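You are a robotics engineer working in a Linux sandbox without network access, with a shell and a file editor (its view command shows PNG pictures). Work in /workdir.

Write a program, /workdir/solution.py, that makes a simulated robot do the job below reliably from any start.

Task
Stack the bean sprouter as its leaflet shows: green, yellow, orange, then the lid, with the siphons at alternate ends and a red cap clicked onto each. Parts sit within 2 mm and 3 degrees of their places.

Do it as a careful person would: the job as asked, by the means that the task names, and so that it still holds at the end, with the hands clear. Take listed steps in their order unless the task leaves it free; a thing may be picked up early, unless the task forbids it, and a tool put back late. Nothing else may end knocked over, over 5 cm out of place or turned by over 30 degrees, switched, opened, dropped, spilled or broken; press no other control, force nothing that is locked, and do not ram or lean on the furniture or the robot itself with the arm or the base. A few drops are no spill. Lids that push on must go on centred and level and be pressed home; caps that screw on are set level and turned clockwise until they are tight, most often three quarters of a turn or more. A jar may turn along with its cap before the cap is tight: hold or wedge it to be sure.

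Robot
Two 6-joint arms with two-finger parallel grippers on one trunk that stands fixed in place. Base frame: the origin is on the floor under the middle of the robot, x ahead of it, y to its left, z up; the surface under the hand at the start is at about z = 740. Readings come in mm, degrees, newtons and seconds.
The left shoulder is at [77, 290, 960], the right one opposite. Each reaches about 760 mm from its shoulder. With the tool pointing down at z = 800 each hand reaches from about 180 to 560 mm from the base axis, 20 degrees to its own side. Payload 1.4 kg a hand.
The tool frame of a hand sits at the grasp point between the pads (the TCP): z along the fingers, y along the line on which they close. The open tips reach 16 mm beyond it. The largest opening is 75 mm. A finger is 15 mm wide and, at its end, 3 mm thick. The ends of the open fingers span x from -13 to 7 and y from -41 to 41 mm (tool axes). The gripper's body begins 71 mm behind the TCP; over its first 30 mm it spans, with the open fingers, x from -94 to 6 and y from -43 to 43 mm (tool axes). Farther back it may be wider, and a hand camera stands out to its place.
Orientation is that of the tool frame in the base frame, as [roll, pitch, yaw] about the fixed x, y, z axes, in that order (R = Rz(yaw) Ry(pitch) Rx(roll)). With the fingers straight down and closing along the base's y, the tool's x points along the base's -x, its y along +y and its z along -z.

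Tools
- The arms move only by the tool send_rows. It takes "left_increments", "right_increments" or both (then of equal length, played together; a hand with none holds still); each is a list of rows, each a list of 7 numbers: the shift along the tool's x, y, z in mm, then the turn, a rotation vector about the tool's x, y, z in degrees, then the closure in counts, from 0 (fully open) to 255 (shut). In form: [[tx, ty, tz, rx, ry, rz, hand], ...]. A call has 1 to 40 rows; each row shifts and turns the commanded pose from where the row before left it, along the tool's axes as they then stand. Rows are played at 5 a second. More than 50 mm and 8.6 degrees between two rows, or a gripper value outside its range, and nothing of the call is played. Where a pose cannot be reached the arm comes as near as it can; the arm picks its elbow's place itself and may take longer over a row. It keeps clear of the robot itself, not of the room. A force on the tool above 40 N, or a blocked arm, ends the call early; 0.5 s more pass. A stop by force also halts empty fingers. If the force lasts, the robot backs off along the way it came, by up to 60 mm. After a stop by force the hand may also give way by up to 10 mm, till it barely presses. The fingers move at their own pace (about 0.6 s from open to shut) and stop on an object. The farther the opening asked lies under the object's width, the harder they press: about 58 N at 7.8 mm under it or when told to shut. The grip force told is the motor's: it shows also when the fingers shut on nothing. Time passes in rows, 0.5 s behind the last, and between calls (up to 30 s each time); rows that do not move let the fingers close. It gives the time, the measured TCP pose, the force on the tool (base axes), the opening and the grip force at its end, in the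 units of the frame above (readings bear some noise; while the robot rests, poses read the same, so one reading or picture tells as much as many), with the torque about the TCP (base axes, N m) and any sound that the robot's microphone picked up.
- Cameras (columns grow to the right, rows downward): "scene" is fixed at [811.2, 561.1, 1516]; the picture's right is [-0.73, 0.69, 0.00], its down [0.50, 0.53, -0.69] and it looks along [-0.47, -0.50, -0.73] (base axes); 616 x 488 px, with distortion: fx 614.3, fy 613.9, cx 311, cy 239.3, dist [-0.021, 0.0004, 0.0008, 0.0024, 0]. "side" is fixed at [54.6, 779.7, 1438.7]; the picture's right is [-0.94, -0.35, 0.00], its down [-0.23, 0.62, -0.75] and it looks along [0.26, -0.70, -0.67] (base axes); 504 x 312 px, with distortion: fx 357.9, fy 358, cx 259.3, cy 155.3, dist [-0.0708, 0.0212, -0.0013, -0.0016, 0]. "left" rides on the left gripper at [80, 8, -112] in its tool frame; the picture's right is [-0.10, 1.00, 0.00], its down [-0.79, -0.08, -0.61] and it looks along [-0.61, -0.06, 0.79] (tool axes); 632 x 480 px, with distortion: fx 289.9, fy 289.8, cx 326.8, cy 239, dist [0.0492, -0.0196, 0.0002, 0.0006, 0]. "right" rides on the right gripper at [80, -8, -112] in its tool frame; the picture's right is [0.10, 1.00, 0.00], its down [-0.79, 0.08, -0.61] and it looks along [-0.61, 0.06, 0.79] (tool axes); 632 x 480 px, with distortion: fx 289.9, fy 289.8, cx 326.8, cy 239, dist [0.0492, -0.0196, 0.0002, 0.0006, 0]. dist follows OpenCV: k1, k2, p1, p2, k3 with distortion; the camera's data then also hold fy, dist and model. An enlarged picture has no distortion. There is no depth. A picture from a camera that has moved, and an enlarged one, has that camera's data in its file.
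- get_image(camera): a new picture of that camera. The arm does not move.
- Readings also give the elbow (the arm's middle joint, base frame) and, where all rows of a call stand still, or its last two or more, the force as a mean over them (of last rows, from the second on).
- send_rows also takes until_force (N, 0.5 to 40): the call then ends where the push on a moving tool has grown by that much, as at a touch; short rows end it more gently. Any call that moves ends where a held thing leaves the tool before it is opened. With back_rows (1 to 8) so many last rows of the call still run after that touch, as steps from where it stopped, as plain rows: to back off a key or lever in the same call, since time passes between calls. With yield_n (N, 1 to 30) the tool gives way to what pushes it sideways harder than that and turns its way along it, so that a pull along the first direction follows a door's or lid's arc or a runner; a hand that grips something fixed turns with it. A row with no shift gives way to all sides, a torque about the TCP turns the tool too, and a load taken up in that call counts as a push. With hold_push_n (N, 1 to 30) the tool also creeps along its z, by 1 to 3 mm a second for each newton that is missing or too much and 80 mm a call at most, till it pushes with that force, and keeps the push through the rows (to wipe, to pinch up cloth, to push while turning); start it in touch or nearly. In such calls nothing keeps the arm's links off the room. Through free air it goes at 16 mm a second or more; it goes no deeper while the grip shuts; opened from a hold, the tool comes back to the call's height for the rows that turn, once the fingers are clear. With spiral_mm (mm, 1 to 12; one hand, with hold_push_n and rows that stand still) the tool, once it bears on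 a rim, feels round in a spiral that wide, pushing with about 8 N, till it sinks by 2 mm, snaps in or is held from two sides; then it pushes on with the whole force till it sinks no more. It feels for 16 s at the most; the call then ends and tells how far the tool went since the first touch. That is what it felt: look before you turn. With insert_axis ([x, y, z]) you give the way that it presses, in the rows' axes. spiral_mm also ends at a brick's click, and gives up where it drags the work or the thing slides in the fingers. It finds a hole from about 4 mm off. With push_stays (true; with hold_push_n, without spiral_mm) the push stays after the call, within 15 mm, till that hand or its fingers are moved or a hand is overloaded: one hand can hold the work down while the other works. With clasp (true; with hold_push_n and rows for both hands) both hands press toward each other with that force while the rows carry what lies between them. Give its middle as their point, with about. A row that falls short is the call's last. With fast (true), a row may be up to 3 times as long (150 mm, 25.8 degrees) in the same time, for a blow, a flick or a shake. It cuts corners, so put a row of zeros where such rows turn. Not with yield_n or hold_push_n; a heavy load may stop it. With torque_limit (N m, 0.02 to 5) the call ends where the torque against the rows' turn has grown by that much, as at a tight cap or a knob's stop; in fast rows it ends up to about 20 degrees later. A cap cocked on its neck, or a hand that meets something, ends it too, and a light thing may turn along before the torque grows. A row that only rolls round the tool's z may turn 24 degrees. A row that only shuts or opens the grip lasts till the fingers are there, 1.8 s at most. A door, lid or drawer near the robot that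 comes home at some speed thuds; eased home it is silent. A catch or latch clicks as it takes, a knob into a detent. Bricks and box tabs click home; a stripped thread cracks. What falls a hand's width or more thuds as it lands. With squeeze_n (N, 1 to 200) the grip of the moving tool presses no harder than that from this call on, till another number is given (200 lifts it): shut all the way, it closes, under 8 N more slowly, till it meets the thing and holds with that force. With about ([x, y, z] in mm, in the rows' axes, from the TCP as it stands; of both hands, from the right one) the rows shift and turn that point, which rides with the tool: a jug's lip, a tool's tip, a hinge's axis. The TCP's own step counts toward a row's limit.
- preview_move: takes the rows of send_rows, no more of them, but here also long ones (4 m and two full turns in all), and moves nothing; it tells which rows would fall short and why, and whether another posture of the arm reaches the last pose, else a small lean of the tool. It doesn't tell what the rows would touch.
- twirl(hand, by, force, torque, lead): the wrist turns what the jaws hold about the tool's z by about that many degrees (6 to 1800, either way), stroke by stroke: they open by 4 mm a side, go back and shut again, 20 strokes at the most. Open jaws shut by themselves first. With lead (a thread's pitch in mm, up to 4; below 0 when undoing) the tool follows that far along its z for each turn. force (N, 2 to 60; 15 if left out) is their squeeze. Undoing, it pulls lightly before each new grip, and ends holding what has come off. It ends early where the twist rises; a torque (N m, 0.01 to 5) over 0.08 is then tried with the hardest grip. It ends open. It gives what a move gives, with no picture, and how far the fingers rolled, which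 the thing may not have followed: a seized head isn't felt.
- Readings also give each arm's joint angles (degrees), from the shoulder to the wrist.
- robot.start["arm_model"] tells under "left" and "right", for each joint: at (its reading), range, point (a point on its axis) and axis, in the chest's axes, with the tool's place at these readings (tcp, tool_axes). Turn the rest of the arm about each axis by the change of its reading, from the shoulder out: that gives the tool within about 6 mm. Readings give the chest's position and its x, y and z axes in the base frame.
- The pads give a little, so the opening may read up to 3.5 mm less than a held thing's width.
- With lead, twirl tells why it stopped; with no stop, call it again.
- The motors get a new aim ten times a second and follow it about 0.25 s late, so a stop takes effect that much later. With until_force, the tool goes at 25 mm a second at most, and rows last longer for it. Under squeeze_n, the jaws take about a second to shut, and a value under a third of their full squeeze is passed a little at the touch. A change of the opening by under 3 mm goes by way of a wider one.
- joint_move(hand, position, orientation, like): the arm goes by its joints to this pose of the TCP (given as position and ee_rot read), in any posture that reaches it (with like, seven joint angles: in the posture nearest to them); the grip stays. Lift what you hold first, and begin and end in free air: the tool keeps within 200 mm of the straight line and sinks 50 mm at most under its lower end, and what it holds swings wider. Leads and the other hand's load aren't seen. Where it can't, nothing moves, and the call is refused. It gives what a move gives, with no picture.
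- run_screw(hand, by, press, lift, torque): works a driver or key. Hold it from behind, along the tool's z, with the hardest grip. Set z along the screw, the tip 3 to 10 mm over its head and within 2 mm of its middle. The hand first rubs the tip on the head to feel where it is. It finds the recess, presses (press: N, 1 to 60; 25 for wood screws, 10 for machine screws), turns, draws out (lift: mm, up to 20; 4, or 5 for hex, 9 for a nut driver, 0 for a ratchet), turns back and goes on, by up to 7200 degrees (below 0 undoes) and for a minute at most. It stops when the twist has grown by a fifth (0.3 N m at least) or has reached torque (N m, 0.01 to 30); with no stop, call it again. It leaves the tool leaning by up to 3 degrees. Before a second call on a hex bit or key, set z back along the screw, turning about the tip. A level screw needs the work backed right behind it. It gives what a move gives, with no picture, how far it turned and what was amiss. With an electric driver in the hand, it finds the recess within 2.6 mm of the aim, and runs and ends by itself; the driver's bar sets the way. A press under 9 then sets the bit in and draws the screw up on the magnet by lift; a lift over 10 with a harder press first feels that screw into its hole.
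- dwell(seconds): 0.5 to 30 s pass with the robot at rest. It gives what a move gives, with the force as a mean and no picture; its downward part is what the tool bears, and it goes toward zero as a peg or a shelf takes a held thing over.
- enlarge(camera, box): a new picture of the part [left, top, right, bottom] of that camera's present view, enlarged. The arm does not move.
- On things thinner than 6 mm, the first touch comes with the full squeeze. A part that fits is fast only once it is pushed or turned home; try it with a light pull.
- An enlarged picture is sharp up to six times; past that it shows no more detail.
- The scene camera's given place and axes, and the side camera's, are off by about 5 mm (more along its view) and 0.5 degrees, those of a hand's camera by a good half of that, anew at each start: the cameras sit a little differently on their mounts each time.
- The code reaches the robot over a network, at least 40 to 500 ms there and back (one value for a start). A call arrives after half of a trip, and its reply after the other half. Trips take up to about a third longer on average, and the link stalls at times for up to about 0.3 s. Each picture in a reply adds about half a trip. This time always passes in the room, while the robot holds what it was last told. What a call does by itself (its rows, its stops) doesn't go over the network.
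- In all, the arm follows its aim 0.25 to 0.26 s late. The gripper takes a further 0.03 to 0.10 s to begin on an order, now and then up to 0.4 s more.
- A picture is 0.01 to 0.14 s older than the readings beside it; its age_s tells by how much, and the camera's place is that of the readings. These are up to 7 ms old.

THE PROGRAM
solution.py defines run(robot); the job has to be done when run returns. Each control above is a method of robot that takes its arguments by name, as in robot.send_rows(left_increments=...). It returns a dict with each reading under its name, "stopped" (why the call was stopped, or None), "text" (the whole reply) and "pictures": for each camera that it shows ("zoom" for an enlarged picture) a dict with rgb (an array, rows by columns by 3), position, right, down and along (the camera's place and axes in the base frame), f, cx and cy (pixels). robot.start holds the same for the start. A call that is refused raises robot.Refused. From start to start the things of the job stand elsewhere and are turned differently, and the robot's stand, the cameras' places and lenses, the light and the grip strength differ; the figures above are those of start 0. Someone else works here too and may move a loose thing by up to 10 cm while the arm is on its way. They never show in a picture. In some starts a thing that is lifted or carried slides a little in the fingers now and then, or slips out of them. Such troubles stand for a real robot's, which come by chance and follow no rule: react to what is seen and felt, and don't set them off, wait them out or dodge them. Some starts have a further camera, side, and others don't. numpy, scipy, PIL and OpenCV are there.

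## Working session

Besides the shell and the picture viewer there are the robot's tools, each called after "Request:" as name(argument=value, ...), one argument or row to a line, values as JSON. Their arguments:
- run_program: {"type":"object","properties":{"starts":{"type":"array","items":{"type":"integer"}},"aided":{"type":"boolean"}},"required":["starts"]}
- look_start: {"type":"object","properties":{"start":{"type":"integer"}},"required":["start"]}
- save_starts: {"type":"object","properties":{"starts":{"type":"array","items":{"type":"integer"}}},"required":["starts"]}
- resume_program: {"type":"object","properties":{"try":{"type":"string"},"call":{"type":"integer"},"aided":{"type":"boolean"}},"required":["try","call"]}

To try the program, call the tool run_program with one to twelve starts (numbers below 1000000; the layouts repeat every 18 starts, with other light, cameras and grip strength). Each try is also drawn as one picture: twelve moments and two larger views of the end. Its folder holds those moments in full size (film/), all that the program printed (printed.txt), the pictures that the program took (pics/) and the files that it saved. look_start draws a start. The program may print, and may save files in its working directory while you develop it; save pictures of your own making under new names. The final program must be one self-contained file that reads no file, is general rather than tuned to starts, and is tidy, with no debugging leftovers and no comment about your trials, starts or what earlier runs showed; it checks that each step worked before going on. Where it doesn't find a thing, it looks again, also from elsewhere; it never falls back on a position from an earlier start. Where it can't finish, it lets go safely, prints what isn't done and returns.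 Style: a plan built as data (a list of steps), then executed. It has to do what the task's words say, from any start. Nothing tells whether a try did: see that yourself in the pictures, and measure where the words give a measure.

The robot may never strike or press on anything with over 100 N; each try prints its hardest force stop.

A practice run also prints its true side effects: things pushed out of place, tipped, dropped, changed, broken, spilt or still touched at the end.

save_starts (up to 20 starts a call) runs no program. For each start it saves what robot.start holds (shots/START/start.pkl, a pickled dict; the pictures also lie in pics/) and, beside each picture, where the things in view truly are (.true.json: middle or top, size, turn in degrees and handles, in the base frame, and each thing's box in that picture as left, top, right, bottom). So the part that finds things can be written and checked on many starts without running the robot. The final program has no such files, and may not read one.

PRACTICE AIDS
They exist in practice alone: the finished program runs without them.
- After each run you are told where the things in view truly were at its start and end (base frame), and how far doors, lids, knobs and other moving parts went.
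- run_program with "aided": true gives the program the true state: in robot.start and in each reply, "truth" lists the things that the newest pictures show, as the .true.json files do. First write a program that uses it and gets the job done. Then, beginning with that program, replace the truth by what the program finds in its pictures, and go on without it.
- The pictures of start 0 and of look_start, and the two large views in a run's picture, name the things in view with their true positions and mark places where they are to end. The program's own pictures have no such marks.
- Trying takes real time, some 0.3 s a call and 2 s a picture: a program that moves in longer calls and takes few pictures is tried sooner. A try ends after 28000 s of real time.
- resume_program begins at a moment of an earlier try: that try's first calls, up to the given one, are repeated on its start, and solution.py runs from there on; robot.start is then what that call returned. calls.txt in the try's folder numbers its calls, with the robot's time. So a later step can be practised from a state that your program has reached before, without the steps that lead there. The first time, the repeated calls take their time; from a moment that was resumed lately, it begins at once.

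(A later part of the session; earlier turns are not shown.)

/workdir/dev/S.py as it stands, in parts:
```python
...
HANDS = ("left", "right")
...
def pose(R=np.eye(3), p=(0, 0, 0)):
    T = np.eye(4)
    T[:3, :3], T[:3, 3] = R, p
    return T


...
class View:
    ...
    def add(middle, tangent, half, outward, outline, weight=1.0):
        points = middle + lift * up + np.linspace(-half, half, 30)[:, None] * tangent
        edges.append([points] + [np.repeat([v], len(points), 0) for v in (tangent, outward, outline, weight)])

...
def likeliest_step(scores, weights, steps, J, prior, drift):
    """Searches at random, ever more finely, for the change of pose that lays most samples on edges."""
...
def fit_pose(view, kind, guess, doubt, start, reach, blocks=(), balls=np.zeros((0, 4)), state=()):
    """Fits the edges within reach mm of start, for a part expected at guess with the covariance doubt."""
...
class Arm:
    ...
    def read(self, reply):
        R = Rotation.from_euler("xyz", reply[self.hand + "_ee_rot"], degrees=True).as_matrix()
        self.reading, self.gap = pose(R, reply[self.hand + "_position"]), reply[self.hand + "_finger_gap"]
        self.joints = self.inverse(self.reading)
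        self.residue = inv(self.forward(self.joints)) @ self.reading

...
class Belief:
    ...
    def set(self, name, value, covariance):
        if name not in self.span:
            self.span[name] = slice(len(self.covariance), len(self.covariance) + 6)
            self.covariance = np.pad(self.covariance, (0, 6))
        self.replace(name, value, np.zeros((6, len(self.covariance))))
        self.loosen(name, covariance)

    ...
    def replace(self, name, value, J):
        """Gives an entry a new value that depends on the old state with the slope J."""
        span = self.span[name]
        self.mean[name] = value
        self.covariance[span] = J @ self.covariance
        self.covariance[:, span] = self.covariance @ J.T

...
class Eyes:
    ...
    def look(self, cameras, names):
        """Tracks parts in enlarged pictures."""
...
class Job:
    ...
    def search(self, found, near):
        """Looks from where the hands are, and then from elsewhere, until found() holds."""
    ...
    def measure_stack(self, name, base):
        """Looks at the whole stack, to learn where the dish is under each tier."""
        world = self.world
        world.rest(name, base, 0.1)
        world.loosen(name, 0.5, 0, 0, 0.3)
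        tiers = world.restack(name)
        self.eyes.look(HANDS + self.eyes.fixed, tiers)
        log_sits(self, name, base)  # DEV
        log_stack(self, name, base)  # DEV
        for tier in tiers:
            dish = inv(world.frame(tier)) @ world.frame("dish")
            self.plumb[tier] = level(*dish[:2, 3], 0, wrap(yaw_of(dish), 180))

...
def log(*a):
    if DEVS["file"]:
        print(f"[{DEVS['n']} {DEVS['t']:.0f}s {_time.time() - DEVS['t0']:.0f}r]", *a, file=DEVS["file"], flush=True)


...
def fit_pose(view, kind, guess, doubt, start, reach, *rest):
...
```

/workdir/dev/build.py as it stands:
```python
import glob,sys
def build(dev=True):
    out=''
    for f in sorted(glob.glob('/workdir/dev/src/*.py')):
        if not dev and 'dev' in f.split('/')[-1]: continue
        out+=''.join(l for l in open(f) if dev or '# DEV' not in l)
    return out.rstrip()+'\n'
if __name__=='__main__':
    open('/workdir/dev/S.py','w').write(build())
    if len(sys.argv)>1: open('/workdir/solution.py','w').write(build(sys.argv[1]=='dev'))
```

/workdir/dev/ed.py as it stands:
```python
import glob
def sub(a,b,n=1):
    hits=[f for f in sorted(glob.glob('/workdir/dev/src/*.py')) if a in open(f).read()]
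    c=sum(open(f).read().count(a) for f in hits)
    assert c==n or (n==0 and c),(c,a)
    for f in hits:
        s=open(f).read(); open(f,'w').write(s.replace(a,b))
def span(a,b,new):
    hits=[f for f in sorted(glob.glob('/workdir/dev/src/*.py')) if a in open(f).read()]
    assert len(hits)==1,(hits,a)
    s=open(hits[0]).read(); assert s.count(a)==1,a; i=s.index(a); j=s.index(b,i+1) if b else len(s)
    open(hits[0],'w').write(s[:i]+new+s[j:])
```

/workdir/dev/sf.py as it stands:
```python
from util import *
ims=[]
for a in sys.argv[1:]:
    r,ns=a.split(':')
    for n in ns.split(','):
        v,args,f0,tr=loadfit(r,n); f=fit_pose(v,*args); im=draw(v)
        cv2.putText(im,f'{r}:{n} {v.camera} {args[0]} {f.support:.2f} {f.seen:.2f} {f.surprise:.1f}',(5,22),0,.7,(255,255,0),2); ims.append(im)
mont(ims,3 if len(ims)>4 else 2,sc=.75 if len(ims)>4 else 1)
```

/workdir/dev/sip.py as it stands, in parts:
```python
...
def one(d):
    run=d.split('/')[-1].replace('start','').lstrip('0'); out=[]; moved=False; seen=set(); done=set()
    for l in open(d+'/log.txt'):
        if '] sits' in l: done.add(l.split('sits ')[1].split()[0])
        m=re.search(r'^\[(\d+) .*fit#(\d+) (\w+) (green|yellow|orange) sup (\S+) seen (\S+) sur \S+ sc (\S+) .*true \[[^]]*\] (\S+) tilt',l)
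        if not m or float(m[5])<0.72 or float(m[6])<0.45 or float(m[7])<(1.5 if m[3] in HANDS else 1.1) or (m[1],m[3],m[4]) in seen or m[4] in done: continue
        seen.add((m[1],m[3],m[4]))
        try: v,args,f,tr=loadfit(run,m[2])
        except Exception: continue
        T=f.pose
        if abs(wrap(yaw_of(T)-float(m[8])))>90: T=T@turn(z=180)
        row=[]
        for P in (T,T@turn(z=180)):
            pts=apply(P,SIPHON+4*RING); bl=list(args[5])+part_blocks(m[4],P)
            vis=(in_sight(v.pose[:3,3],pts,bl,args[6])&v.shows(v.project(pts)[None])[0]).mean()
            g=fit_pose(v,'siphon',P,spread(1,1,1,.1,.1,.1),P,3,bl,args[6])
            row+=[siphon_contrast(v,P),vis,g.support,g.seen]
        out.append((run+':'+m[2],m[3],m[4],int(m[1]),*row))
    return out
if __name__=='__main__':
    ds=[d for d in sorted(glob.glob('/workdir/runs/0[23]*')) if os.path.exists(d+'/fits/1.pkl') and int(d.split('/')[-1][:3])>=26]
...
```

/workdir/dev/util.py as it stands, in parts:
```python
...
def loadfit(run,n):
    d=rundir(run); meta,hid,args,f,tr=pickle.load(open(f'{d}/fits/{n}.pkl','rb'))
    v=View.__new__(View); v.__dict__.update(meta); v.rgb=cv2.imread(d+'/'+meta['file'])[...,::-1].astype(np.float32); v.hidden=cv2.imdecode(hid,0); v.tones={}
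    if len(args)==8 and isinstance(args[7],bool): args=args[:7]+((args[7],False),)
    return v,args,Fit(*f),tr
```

```bash
cd /workdir/dev; W=190 ./lg 33_45 490 499 'preview' | sed -E 's/ d \[.*true/ T/'; W=190 ./lg 33_45 512 519 'preview' | sed -E 's/ d \[.*true/ T/' | head -12; echo; W=150 ./lg 33_49 403 417 'preview' | sed -E 's/ d \[.*true/ T/'
```

```text
490 rows left 1 [302.5 -74.5 797.3] F [2.1 -1.6 -0.1] gap 36.8 
491 fit#865 left lid sup 0.95 seen 0.82 sur 1.3 sc 2.9 T [300 -81 756] 96 tilt 0 err [3.8 -1.9 1.6]
492 rows left 5 [303.9 -75.5 777.6] F [-0.5 0.6 0.6] gap 36.8 
493 rows left 1 [303.1 -75.1 772.6] F [0.5 -1.2 0.3] gap 36.8 
494 fit#866 left lid sup 0.99 seen 0.76 sur 0.8 sc 1.8 T [300 -81 756] 96 tilt 0 err [2.5 -2.6 0.7]
494 grasp miss [-0.4 -1 -1.1 0.4 0 -0.1]
495 rows left 1 [302.9 -75.3 772.4] F [0.3 -1 2.1] gap 13.4 
496 fit#867 left lid sup 1.00 seen 0.78 sur 0.5 sc 1.8 T [301 -81 756] 96 tilt 0 err [2.5 -2.3 0.2]
497 rows left 9 [303.1 -75.5 819.8] F [0 -0.1 -1.9] gap 0 
497 PRINT lid onto orange: lid has left the fingers
498 fit#868 left lid sup 0.99 seen 0.82 sur 0.5 sc 1.5 T [301 -80 756] 96 tilt 0 err [2.5 -2.7 0.7]
499 fit#869 left lid sup 1.00 seen 0.83 sur 0.5 sc 2.8 T [301 -80 756] 96 tilt 0 err [2.4 -2.6 0.7]
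512 fit#880 left lid sup 0.99 seen 0.78 sur 0.1 sc 2.7 T [300 -80 803] 96 tilt 0 err [3.6 -1.8 1.2]
513 fit#881 right orange sup 0.64 seen 0.50 sur 0.9 sc 3 T [410 158 872] 136 tilt 0 err [5.3 -2.3 0.6]
513 fit#882 right orange sup 0.65 seen 0.50 sur 0.5 sc 3 T [410 158 872] 136 tilt 0 err [5.2 -2.6 0.2]
513 fit#883 right orange sup 0.66 seen 0.49 sur 0.5 sc 3 T [410 158 872] 136 tilt 0 err [5.7 -4 0]
516 route left 36 25
517 rows left 25 [303.9 -72.3 937.2] F [1.8 -2.6 1.2] gap 0.4 stopped in row 9 (left hand): the held thing left the tool; the commanded pose is now the measured one 
518 PRINT lid onto orange: lid has left the fingers
519 fit#884 left lid sup 1.00 seen 0.70 sur 0.4 sc 1.1 T [302 -81 756] 96 tilt 0 err [2.7 0.4 -0.9]

404 fit#807 left orange sup 0.58 seen 0.83 sur 3.2 sc 1.5 T [423 198 872] 3 tilt 0 err [5.1 2.9 -2.1]
404 fit#808 left cap sup 0.89 seen 0.36 sur 0.2 sc 7.5 T [465 199 890] -2 tilt 0 err [9 3.2 1.2]
404 fit#809 left siphon sup 0.96 seen 0.52 sur 0.6 sc 6.1 d [0.1 0.4 0.7 0.1 0 0] 
404 fit#810 right orange sup 0.77 seen 0.89 sur 0.4 sc 2.7 T [423 198 872] 3 tilt 0 err [9.2 2.8 -0.1]
404 fit#811 right cap sup 0.90 seen 0.40 sur 0.8 sc 5 T [465 199 890] -2 tilt 0 err [9.5 3.4 1]
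404 fit#812 right siphon sup 1.00 seen 0.30 sur 0.3 sc 5.3 d [-0.1 -0.5 0.3 0 0 0] 
404 fit#813 scene orange sup 0.88 seen 0.89 sur 1 sc 2.7 T [423 198 872] 3 tilt 0 err [9.1 2.4 0]
404 fit#814 scene cap sup 1.00 seen 0.39 sur 0.4 sc 3.6 T [465 199 890] -2 tilt 0 err [9.1 3.5 1.4]
404 fit#815 scene siphon sup 0.95 seen 0.65 sur 1.5 sc 3.5 d [-0.8 2.5 3 0 -0.1 0] 
404 fit#816 side orange sup 0.88 seen 0.19 sur 0.2 sc 2.2 T [423 198 872] 3 tilt 0 err [9.2 2.4 0.1]
404 fit#817 left orange sup 0.69 seen 0.83 sur 1.5 sc 1.4 T [423 198 872] 3 tilt 0 err [4.8 2.5 -3.3]
404 fit#818 left orange sup 0.66 seen 0.83 sur 1.1 sc 1.5 T [423 198 872] 3 tilt 0 err [4.9 2.6 -2.1]
404 loosened left offsets left orange
404 fit#819 left orange sup 0.68 seen 0.83 sur 0.4 sc 1.4 T [423 198 872] 3 tilt 0 err [8.9 2.1 -0.3]
404 fit#820 left cap sup 0.89 seen 0.36 sur 0.2 sc 7.5 T [465 199 890] -2 tilt 0 err [13.2 2.6 5]
404 fit#821 left siphon sup 0.03 seen 0.60 sur 0.1 sc 5.9 d [0 0 -0.1 0 0 0] 
404 fit#822 right orange sup 0.73 seen 0.89 sur 0.4 sc 2.7 T [423 198 872] 3 tilt 0 err [9.2 2.8 -0.1]
404 fit#823 right cap sup 0.00 seen 0.42 sur 0.3 sc 5 T [465 199 890] -2 tilt 0 err [13.2 2.6 5]
404 fit#824 right siphon sup 0.67 seen 0.48 sur 2.2 sc 5.2 d [0.1 0.9 -1 0 0.2 0] 
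404 fit#825 scene orange sup 0.88 seen 0.88 sur 1 sc 2.7 T [423 198 872] 3 tilt 0 err [9.2 2.3 0]
404 fit#826 scene cap sup 0.53 seen 0.40 sur 0.4 sc 3.6 T [465 199 890] -2 tilt 0 err [13.1 2.5 4.7]
404 fit#827 scene siphon sup 0.71 seen 0.91 sur 1.4 sc 3.5 d [-0.8 2.6 3.1 0 -0.1 0] 
404 fit#828 side orange sup 0.88 seen 0.19 sur 0.2 sc 2.2 T [423 198 872] 3 tilt 0 err [9.1 2.4 0.1]
404 loosened vote -1.05
404 fit#829 right orange sup 0.76 seen 0.88 sur 0.2 sc 2.7 T [423 198 872] 3 tilt 0 err [9.1 2.9 -0.1]
404 fit#830 right orange sup 0.74 seen 0.89 sur 0.2 sc 2.7 T [423 198 872] 3 tilt 0 err [9.2 2.9 -0.2]
404 fit#831 scene orange sup 0.93 seen 0.89 sur 0.6 sc 2.7 T [423 198 872] 3 tilt 0 err [8.9 2.9 0.3]
404 fit#832 scene cap sup 1.00 seen 0.40 sur 0.3 sc 3.6 T [465 199 890] -2 tilt 0 err [9.1 3.5 1.5]
404 fit#833 scene siphon sup 0.92 seen 0.65 sur 2.4 sc 3.5 d [-0.5 1.7 2.6 -0.1 -0.2 -0.1] 
404 fit#834 side orange sup 0.83 seen 0.19 sur 0.3 sc 2.2 T [423 198 872] 3 tilt 0 err [9.2 2.5 0]
404 fit#835 left orange sup 0.51 seen 0.82 sur 3.9 sc 1.5 T [423 198 872] 3 tilt 0 err [7.1 3 -0.4]
404 fit#836 left cap sup 0.89 seen 0.36 sur 0.2 sc 7.5 T [465 199 890] -2 tilt 0 err [9.3 3.2 1.2]
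404 fit#837 left siphon sup 0.96 seen 0.52 sur 0.6 sc 6.1 d [0.3 0.3 0.7 0 0 0] 
404 fit#838 right orange sup 0.75 seen 0.88 sur 0.2 sc 2.7 T [423 198 872] 3 tilt 0 err [9.2 2.8 -0.2]
404 fit#839 right cap sup 0.93 seen 0.41 sur 0.7 sc 5 T [465 199 890] -2 tilt 0 err [9.5 3.4 0.9]
404 fit#840 right siphon sup 1.00 seen 0.30 sur 0.2 sc 5.3 d [-0.1 -0.5 0.2 0 0 0] 
404 fit#841 left orange sup 0.55 seen 0.83 sur 1.8 sc 1.5 T [423 198 872] 3 tilt 0 err [9.6 2.9 1.3]
404 fit#842 left cap sup 0.89 seen 0.36 sur 0.1 sc 7.5 T [465 199 890] -2 tilt 0 err [9.3 3.1 1]
404 fit#843 left siphon sup 0.96 seen 0.52 sur 0.7 sc 6.1 d [0.3 0.2 0.6 0 0 0] 
404 fit#844 right orange sup 0.74 seen 0.89 sur 0.4 sc 2.7 T [423 198 872] 3 tilt 0 err [9.2 2.9 -0.2]
404 fit#845 right cap sup 0.93 seen 0.40 sur 0.5 sc 5 T [465 199 890] -2 tilt 0 err [9.4 3.7 0.8]
404 fit#846 right siphon sup 1.00 seen 0.29 sur 0.2 sc 5.3 d [-0.1 -0.4 0.2 0 0 0] 
404 fit#847 scene orange sup 0.88 seen 0.88 sur 1 sc 2.7 T [423 198 872] 3 tilt 0 err [9.2 2.4 0]
404 fit#848 scene cap sup 0.97 seen 0.38 sur 0.2 sc 3.6 T [465 199 890] -2 tilt 0 err [9.2 3.2 1.1]
404 fit#849 scene siphon sup 0.97 seen 0.64 sur 1.6 sc 3.5 d [-0.8 2.4 3 0 -0.1 0] 
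404 fit#850 side orange sup 0.87 seen 0.19 sur 0.2 sc 2.2 T [423 198 872] 3 tilt 0 err [9.2 2.3 0]
404 reconsidered -0.02
404 miss [0.1 0.7 18.2 0.4 -0.2 0] relerr [0.1 0.9 0.9]
405 rows left 4 [468.1 203.5 890.7] F [0.1 -0.5 1.1] gap 14.6 
405 enter [0.8 0.4 6.7 0.3 -0.2 0] relerr [-0.6 -0.3 0.4]
406 rows left 4 [468.1 204.2 883.1] F [-3.1 0.3 8.6] gap 14.6 snap
407 rows left 1 [467.5 204.3 879.5] F [-1 1.3 0.6] gap 28.7 
408 rows left 6 [469 204.4 919.5] F [1 0 -0.8] gap 28.7 
412 fit#851 left orange sup 0.61 seen 0.84 sur 2.3 sc 2 T [424 198 872] 3 tilt 0 err [3.8 2 -2]
412 fit#852 left yellow sup 0.73 seen 0.48 sur 2.4 sc 1.8 T [424 198 836] -176 tilt 0 err [12.3 2.5 1.3]
412 fit#853 right orange sup 0.79 seen 0.83 sur 1.4 sc 2.4 T [424 198 872] 3 tilt 0 err [8 2.9 -0.2]
412 fit#854 right yellow sup 0.52 seen 0.37 sur 6.1 sc 2.4 T [424 198 836] -176 tilt 0 err [7.4 2.7 -0.8]
412 fit#855 scene orange sup 0.95 seen 0.80 sur 2.3 sc 2.5 T [424 198 872] 3 tilt 0 err [8 2.6 0.3]
412 fit#856 scene yellow sup 0.44 seen 0.44 sur 4.6 sc 2.4 T [424 198 836] -176 tilt 0 err [8.7 2.6 1.6]
412 fit#857 side yellow sup 0.50 seen 0.17 sur 4.4 sc 1.8 T [424 198 836] -176 tilt 0 err [9 11.2 -6.9]
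412 fit#858 left orange sup 0.68 seen 0.84 sur 0.9 sc 2 T [424 198 872] 3 tilt 0 err [6.5 2 -2.1]
412 fit#859 left orange sup 0.66 seen 0.83 sur 1 sc 2 T [424 198 872] 3 tilt 0 err [6.6 2 -1.4]
412 fit#860 left yellow sup 0.74 seen 0.46 sur 0.2 sc 1.8 T [424 198 836] -176 tilt 0 err [12.3 2.5 0.8]
412 fit#861 left yellow sup 0.74 seen 0.46 sur 0.2 sc 1.8 T [424 198 836] -176 tilt 0 err [12.3 2.5 0.7]
412 fit#862 right orange sup 0.77 seen 0.82 sur 0.3 sc 2.4 T [424 198 872] 3 tilt 0 err [7.8 3 0.1]
412 fit#863 right orange sup 0.77 seen 0.82 sur 0.4 sc 2.4 T [424 198 872] 3 tilt 0 err [8 3.2 -0.3]
412 fit#864 right yellow sup 0.96 seen 0.38 sur 0.6 sc 2.4 T [424 198 836] -176 tilt 0 err [7.9 3.2 -0.4]
412 loosened right offsets right yellow
412 fit#865 left orange sup 0.59 seen 0.84 sur 1.5 sc 2 T [424 198 872] 3 tilt 0 err [7.1 2.1 -1.2]
412 fit#866 left yellow sup 0.74 seen 0.46 sur 0.7 sc 1.8 T [424 198 836] -176 tilt 0 err [12.2 2.5 0.8]
412 fit#867 right orange sup 0.60 seen 0.83 sur 4.7 sc 2.4 T [424 198 872] 3 tilt 0 err [10.6 8.5 -2.1]
412 fit#868 right yellow sup 0.85 seen 0.46 sur 1.3 sc 2.4 T [424 198 836] -176 tilt 0 err [9.8 -0.2 1.2]
412 fit#869 scene orange sup 0.94 seen 0.80 sur 0.7 sc 2.5 T [424 198 872] 3 tilt 0 err [7.9 2.7 0.4]
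412 fit#870 scene yellow sup 0.32 seen 0.38 sur 2.3 sc 2.4 T [424 198 836] -176 tilt 0 err [9.3 1.6 0.4]
412 fit#871 side yellow sup 0.55 seen 0.17 sur 2.9 sc 1.8 T [424 198 836] -176 tilt 0 err [8.9 11.2 -6.9]
412 loosened vote 0.08
412 fit#872 scene yellow sup 0.88 seen 0.46 sur 0.4 sc 2.4 T [424 198 836] -176 tilt 0 err [8.1 3.3 0.7]
412 loosened yellow scene yellow
412 fit#873 left orange sup 0.59 seen 0.84 sur 2.6 sc 2.1 T [424 198 872] 3 tilt 0 err [6.6 1.9 -2.1]
412 fit#874 left yellow sup 0.57 seen 0.37 sur 3.6 sc 1.8 T [424 198 836] -176 tilt 0 err [10.4 2.2 2.2]
412 fit#875 right orange sup 0.64 seen 0.81 sur 1.9 sc 2.4 T [424 198 872] 3 tilt 0 err [8.2 6.2 -1.2]
412 fit#876 right yellow sup 0.83 seen 0.47 sur 3.1 sc 2.4 T [424 198 836] -176 tilt 0 err [9.1 -0.3 1]
412 fit#877 scene orange sup 0.94 seen 0.80 sur 0.8 sc 2.5 T [424 198 872] 3 tilt 0 err [7.9 2.8 0.4]
412 fit#878 scene yellow sup 0.83 seen 0.45 sur 1.2 sc 2.4 T [424 198 836] -176 tilt 0 err [8 3.8 1.7]
412 fit#879 side yellow sup 0.95 seen 0.17 sur 1.7 sc 1.8 T [424 198 836] -176 tilt 0 err [8.2 8.5 -4.8]
412 loosened vote 0.16
412 fit#880 scene orange sup 0.94 seen 0.80 sur 0.3 sc 2.5 T [424 198 872] 3 tilt 0 err [7.9 2.9 0.5]
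412 fit#881 scene yellow sup 0.92 seen 0.41 sur 0.4 sc 2.4 T [424 198 836] -176 tilt 0 err [8.2 3.1 0.6]
412 fit#882 side yellow sup 0.91 seen 0.24 sur 0.7 sc 1.8 T [424 198 836] -176 tilt 0 err [8.2 5.1 -2.2]
412 fit#883 left orange sup 0.62 seen 0.83 sur 0.6 sc 2.1 T [424 198 872] 3 tilt 0 err [5.1 2.3 1.2]
412 fit#884 left yellow sup 0.52 seen 0.51 sur 5.3 sc 1.9 T [424 198 836] -176 tilt 0 err [12.6 3.9 5.2]
412 fit#885 right orange sup 0.71 seen 0.86 sur 1.4 sc 2.4 T [424 198 872] 3 tilt 0 err [8.9 0.1 1.8]
412 fit#886 right yellow sup 0.75 seen 0.42 sur 1.3 sc 2.4 T [424 198 836] -176 tilt 0 err [7.9 3 0.4]
412 fit#887 left orange sup 0.62 seen 0.83 sur 0.2 sc 2.1 T [424 198 872] 3 tilt 0 err [7.9 2.9 0.7]
412 fit#888 left yellow sup 0.36 seen 0.39 sur 0.5 sc 1.8 T [424 198 836] -176 tilt 0 err [8.2 2.8 -0.1]
412 fit#889 right orange sup 0.78 seen 0.81 sur 0.7 sc 2.4 T [424 198 872] 3 tilt 0 err [7.8 1.9 1.3]
412 fit#890 right yellow sup 0.84 seen 0.41 sur 0.4 sc 2.4 T [424 198 836] -176 tilt 0 err [8.2 2.8 0]
412 fit#891 scene orange sup 0.94 seen 0.79 sur 0.4 sc 2.5 T [424 198 872] 3 tilt 0 err [7.9 2.8 0.4]
412 fit#892 scene yellow sup 0.94 seen 0.41 sur 0.5 sc 2.4 T [424 198 836] -176 tilt 0 err [8.3 2.8 -0.1]
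412 fit#893 side yellow sup 0.90 seen 0.23 sur 0.3 sc 1.8 T [424 198 836] -176 tilt 0 err [8.2 4.1 -1.2]
412 reconsidered 0.17
412 sits orange [0.3 0.7 0.4] [-0.3 0.1] true [424 198 872] 3 tilt 0 err [7.9 2.9 0.6] true [424 198 836] -176 tilt 0 err [8.2 2.8 -0.2]
416 fit#894 left orange sup 0.62 seen 0.83 sur 0.5 sc 2 T [424 198 872] 3 tilt 0 err [7.8 2.8 -0.2]
416 fit#895 left yellow sup 0.99 seen 0.88 sur 3.9 sc 1.8 T [424 198 836] -176 tilt 0 err [13.2 3.3 1.7]
416 fit#896 left green sup 0.87 seen 0.90 sur 0.7 sc 1.6 T [424 198 800] 3 tilt 0 err [13.1 3.4 0.3]
416 fit#897 left dish sup 1.00 seen 0.84 sur 0.9 sc 1.5 T [424 198 763] 3 tilt 0 err [14.1 2.9 0.2]
416 fit#898 right orange sup 0.71 seen 0.90 sur 0.7 sc 2.2 T [424 198 872] 3 tilt 0 err [7.8 2.4 0.3]
416 fit#899 right yellow sup 0.21 seen 1.00 sur 6.2 sc 2.2 T [424 198 836] -176 tilt 0 err [9.8 -4.3 4]
416 fit#900 right green sup 0.32 seen 1.00 sur 0.7 sc 2.2 T [424 198 800] 3 tilt 0 err [12.9 3.1 0.2]
416 fit#901 right dish sup 0.27 seen 0.46 sur 4.4 sc 2.1 T [424 198 763] 3 tilt 0 err [13.9 2.9 0.1]
416 fit#902 scene orange sup 0.96 seen 0.87 sur 0.8 sc 2 T [424 198 872] 3 tilt 0 err [7.9 3.1 0.5]
416 fit#903 scene yellow sup 0.28 seen 0.89 sur 5.5 sc 1.9 T [424 198 836] -176 tilt 0 err [10 0.6 -0.5]
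416 fit#904 scene green sup 0.39 seen 0.90 sur 6.3 sc 1.9 T [424 198 800] 3 tilt 0 err [9.2 1.4 0.7]
416 fit#905 scene dish sup 0.70 seen 0.90 sur 5.7 sc 1.8 T [424 198 763] 3 tilt 0 err [9.3 2.5 2.7]
416 fit#906 side orange sup 0.82 seen 0.19 sur 0.4 sc 1.4 T [424 198 872] 3 tilt 0 err [7.9 3.9 -0.8]
416 fit#907 side yellow sup 0.44 seen 0.60 sur 2.7 sc 1.3 T [424 198 836] -176 tilt 0 err [11.4 7 -3.3]
416 fit#908 side green sup 0.42 seen 0.61 sur 0.9 sc 1.3 T [424 198 800] 3 tilt 0 err [13 2.6 0.4]
416 fit#909 side dish sup 0.48 seen 0.70 sur 4.6 sc 1.3 T [424 198 763] 3 tilt 0 err [10.6 12.3 -8.2]
416 fit#910 left orange sup 0.60 seen 0.84 sur 2 sc 2 T [424 198 872] 3 tilt 0 err [7.5 2.2 -5]
416 fit#911 left orange sup 0.68 seen 0.84 sur 2 sc 2 T [424 198 872] 3 tilt 0 err [7.3 2.2 -4.7]
416 fit#912 right orange sup 0.70 seen 0.90 sur 0.3 sc 2.2 T [424 198 872] 3 tilt 0 err [7.9 2.4 0.3]
416 fit#913 right orange sup 0.70 seen 0.90 sur 0.6 sc 2.2 T [424 198 872] 3 tilt 0 err [7.8 2.3 0.1]
416 sits orange [4.3 0 0.4] [-4.4 0.1] true [424 198 872] 3 tilt 0 err [8 2.7 0.1] true [424 198 836] -176 tilt 0 err [12.4 2.7 0.1]
416 stack green [-0.8 0.5] t[0 0] e[-0.8 0.5] yellow [-1.4 0] t[0 0] e[-1.4 0] orange [-5.7 0.2] t[0 0] e[-5.7 0.2]
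417 fit#914 left yellow sup 0.73 seen 0.49 sur 3.6 sc 1.2 T [424 198 836] -176 tilt 0 err [12.8 3 1.5]
417 fit#915 left orange sup 0.56 seen 0.77 sur 4 sc 1.4 T [424 198 872] 3 tilt 0 err [7.6 2.2 -3.9]
417 fit#916 left yellow sup 0.75 seen 0.47 sur 0.1 sc 1.2 T [424 198 836] -176 tilt 0 err [12.6 2.8 0.1]
417 fit#917 left yellow sup 0.55 seen 0.57 sur 1.7 sc 1.2 T [424 198 836] -176 tilt 0 err [12.2 3.8 -1.3]
417 fit#918 left orange sup 0.63 seen 0.83 sur 0.9 sc 1.4 T [424 198 872] 3 tilt 0 err [11.6 2.7 -1.3]
417 fit#919 left orange sup 0.63 seen 0.83 sur 0.7 sc 1.4 T [424 198 872] 3 tilt 0 err [11.6 2.7 -1.3]
```

```bash
cd /workdir/dev; python3 sf.py 33_49:851,807,898,895
```

```text
(no output)
```

View /workdir/pics/a.png

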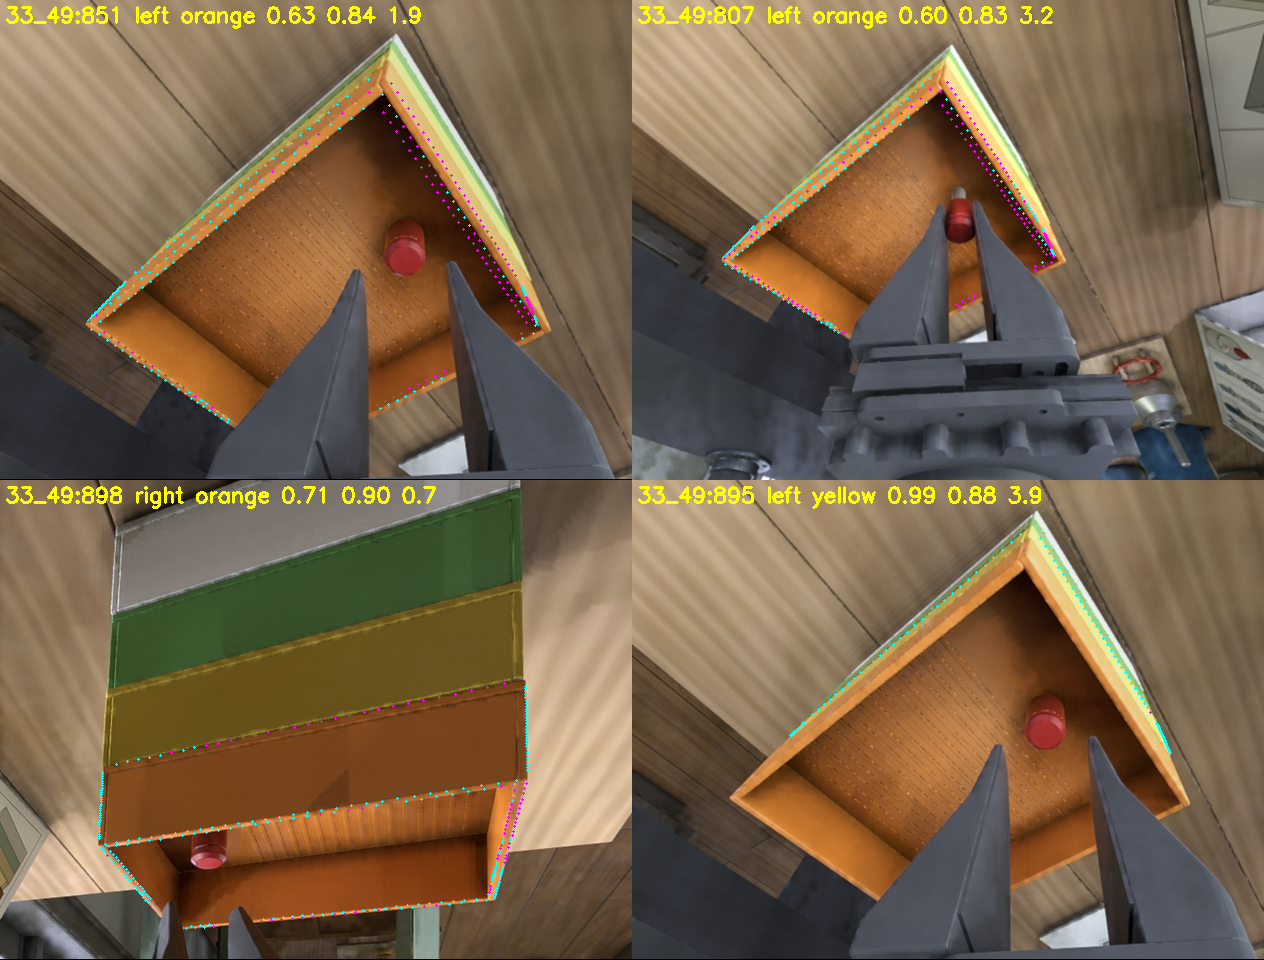

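```bash
cd /workdir/dev; cat > refit.py <<'EOF'
# replay saved box fits under variants of the source
import sys,re,glob,types,pickle
from util import *
import util
from multiprocessing import Pool
SRC=open('S.py').read()
def variant(subs):
    s=SRC
    for a,b in subs: assert a in s,a; s=s.replace(a,b)
    m=types.ModuleType('V'); exec(s,m.__dict__); return m
exec(open(sys.argv[1]).read())
MODS=[variant(v) for v in VARIANTS]
def one(a):
    v,args,f0,tr=loadfit(*a); out=[]
    for m in MODS:
        v.__class__=m.View; v.tones={}
        f=m.fit_pose(v,*args); out.append((f.support,f.seen,f.surprise,*f.pose[:3,3]))
    return out
if __name__=='__main__':
    L=[]; rng=np.random.default_rng(0)
    for d in sorted(sum([glob.glob(f'/workdir/runs/{r:03d}_*') for r in RUNS],[])):
        run=d.split('/')[-1].replace('start','').lstrip('0'); seen=set()
        for l in open(d+'/log.txt'):
            m=re.search(r'^\[(\d+) .*fit#(\d+) (\w+) ('+KINDS+r') sup (\S+) seen (\S+) sur \S+ sc (\S+) .*err \[([^]]*)\]',l)
            if not m or float(m[6])<0.3 or (m[1],m[3],m[4]) in seen or norm([float(x) for x in m[8].split()])>30: continue
            seen.add((m[1],m[3],m[4]))
            if float(m[5])<0.72 or rng.random()<SHARE: L.append((run,m[2]))
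    with Pool(2) as P: R=np.array(P.map(one,L,20))
    pickle.dump((L,R),open('/tmp/refit.pkl','wb')); print(len(L))
    for i in range(len(MODS)):
        d=R[:,i,0]-R[:,0,0]; j=norm(R[:,i,3:]-R[:,0,3:],axis=1)>1.5
        print(i,'mean',R[:,i,0].mean().round(3),'<.6',(R[:,i,0]<.6).sum(),'<.7',(R[:,i,0]<.7).sum(),'sur>3',(R[:,i,2]>3).sum(),'better',(j&(d>.05)).sum(),'worse',(j&(d<-.05)).sum(),'jumped',j.sum(),'less surprising',(j&(R[:,i,2]<R[:,0,2])).sum())
EOF
cat > v1.py <<'EOF'
RUNS=[33]; KINDS='green|yellow|orange|dish|lid'; SHARE=0.1
A='step = likeliest_step((scores * free)[seen], counted[seen], steps, J[seen], prior, drift)'
VARIANTS=[[],[(A,A.replace('counted[seen]','weights[seen]'))],
 [('("search", min(widest, 18)), ("search", 6)','("search", min(widest, 18)), ("search", min(widest, 12)), ("search", 6)')],
 [('for width in (widest, widest / 1.5, widest / 2.2) if width > 18]','for width in (widest, widest / 1.5, widest / 2.2) if width > 28]')]]
EOF
time python3 refit.py v1.py
```

```text
920
0 mean 0.741 <.6 121 <.7 417 sur>3 27 better 0 worse 0 jumped 0 less surprising 0
1 mean 0.742 <.6 118 <.7 415 sur>3 26 better 8 worse 8 jumped 35 less surprising 23
2 mean 0.741 <.6 123 <.7 420 sur>3 26 better 2 worse 2 jumped 11 less surprising 7
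3 mean 0.742 <.6 123 <.7 414 sur>3 26 better 4 worse 3 jumped 11 less surprising 7
real	4m33.382s
user	8m54.311s
sys	0m1.506s
```

```bash
cd /workdir/dev; python3 - <<'EOF'
from ed import *
sub('self.eyes.look(HANDS + self.eyes.fixed, tiers)','self.eyes.look(self.eyes.fixed + HANDS, tiers)')
EOF
python3 build.py dev
```

```text
(no output)
```

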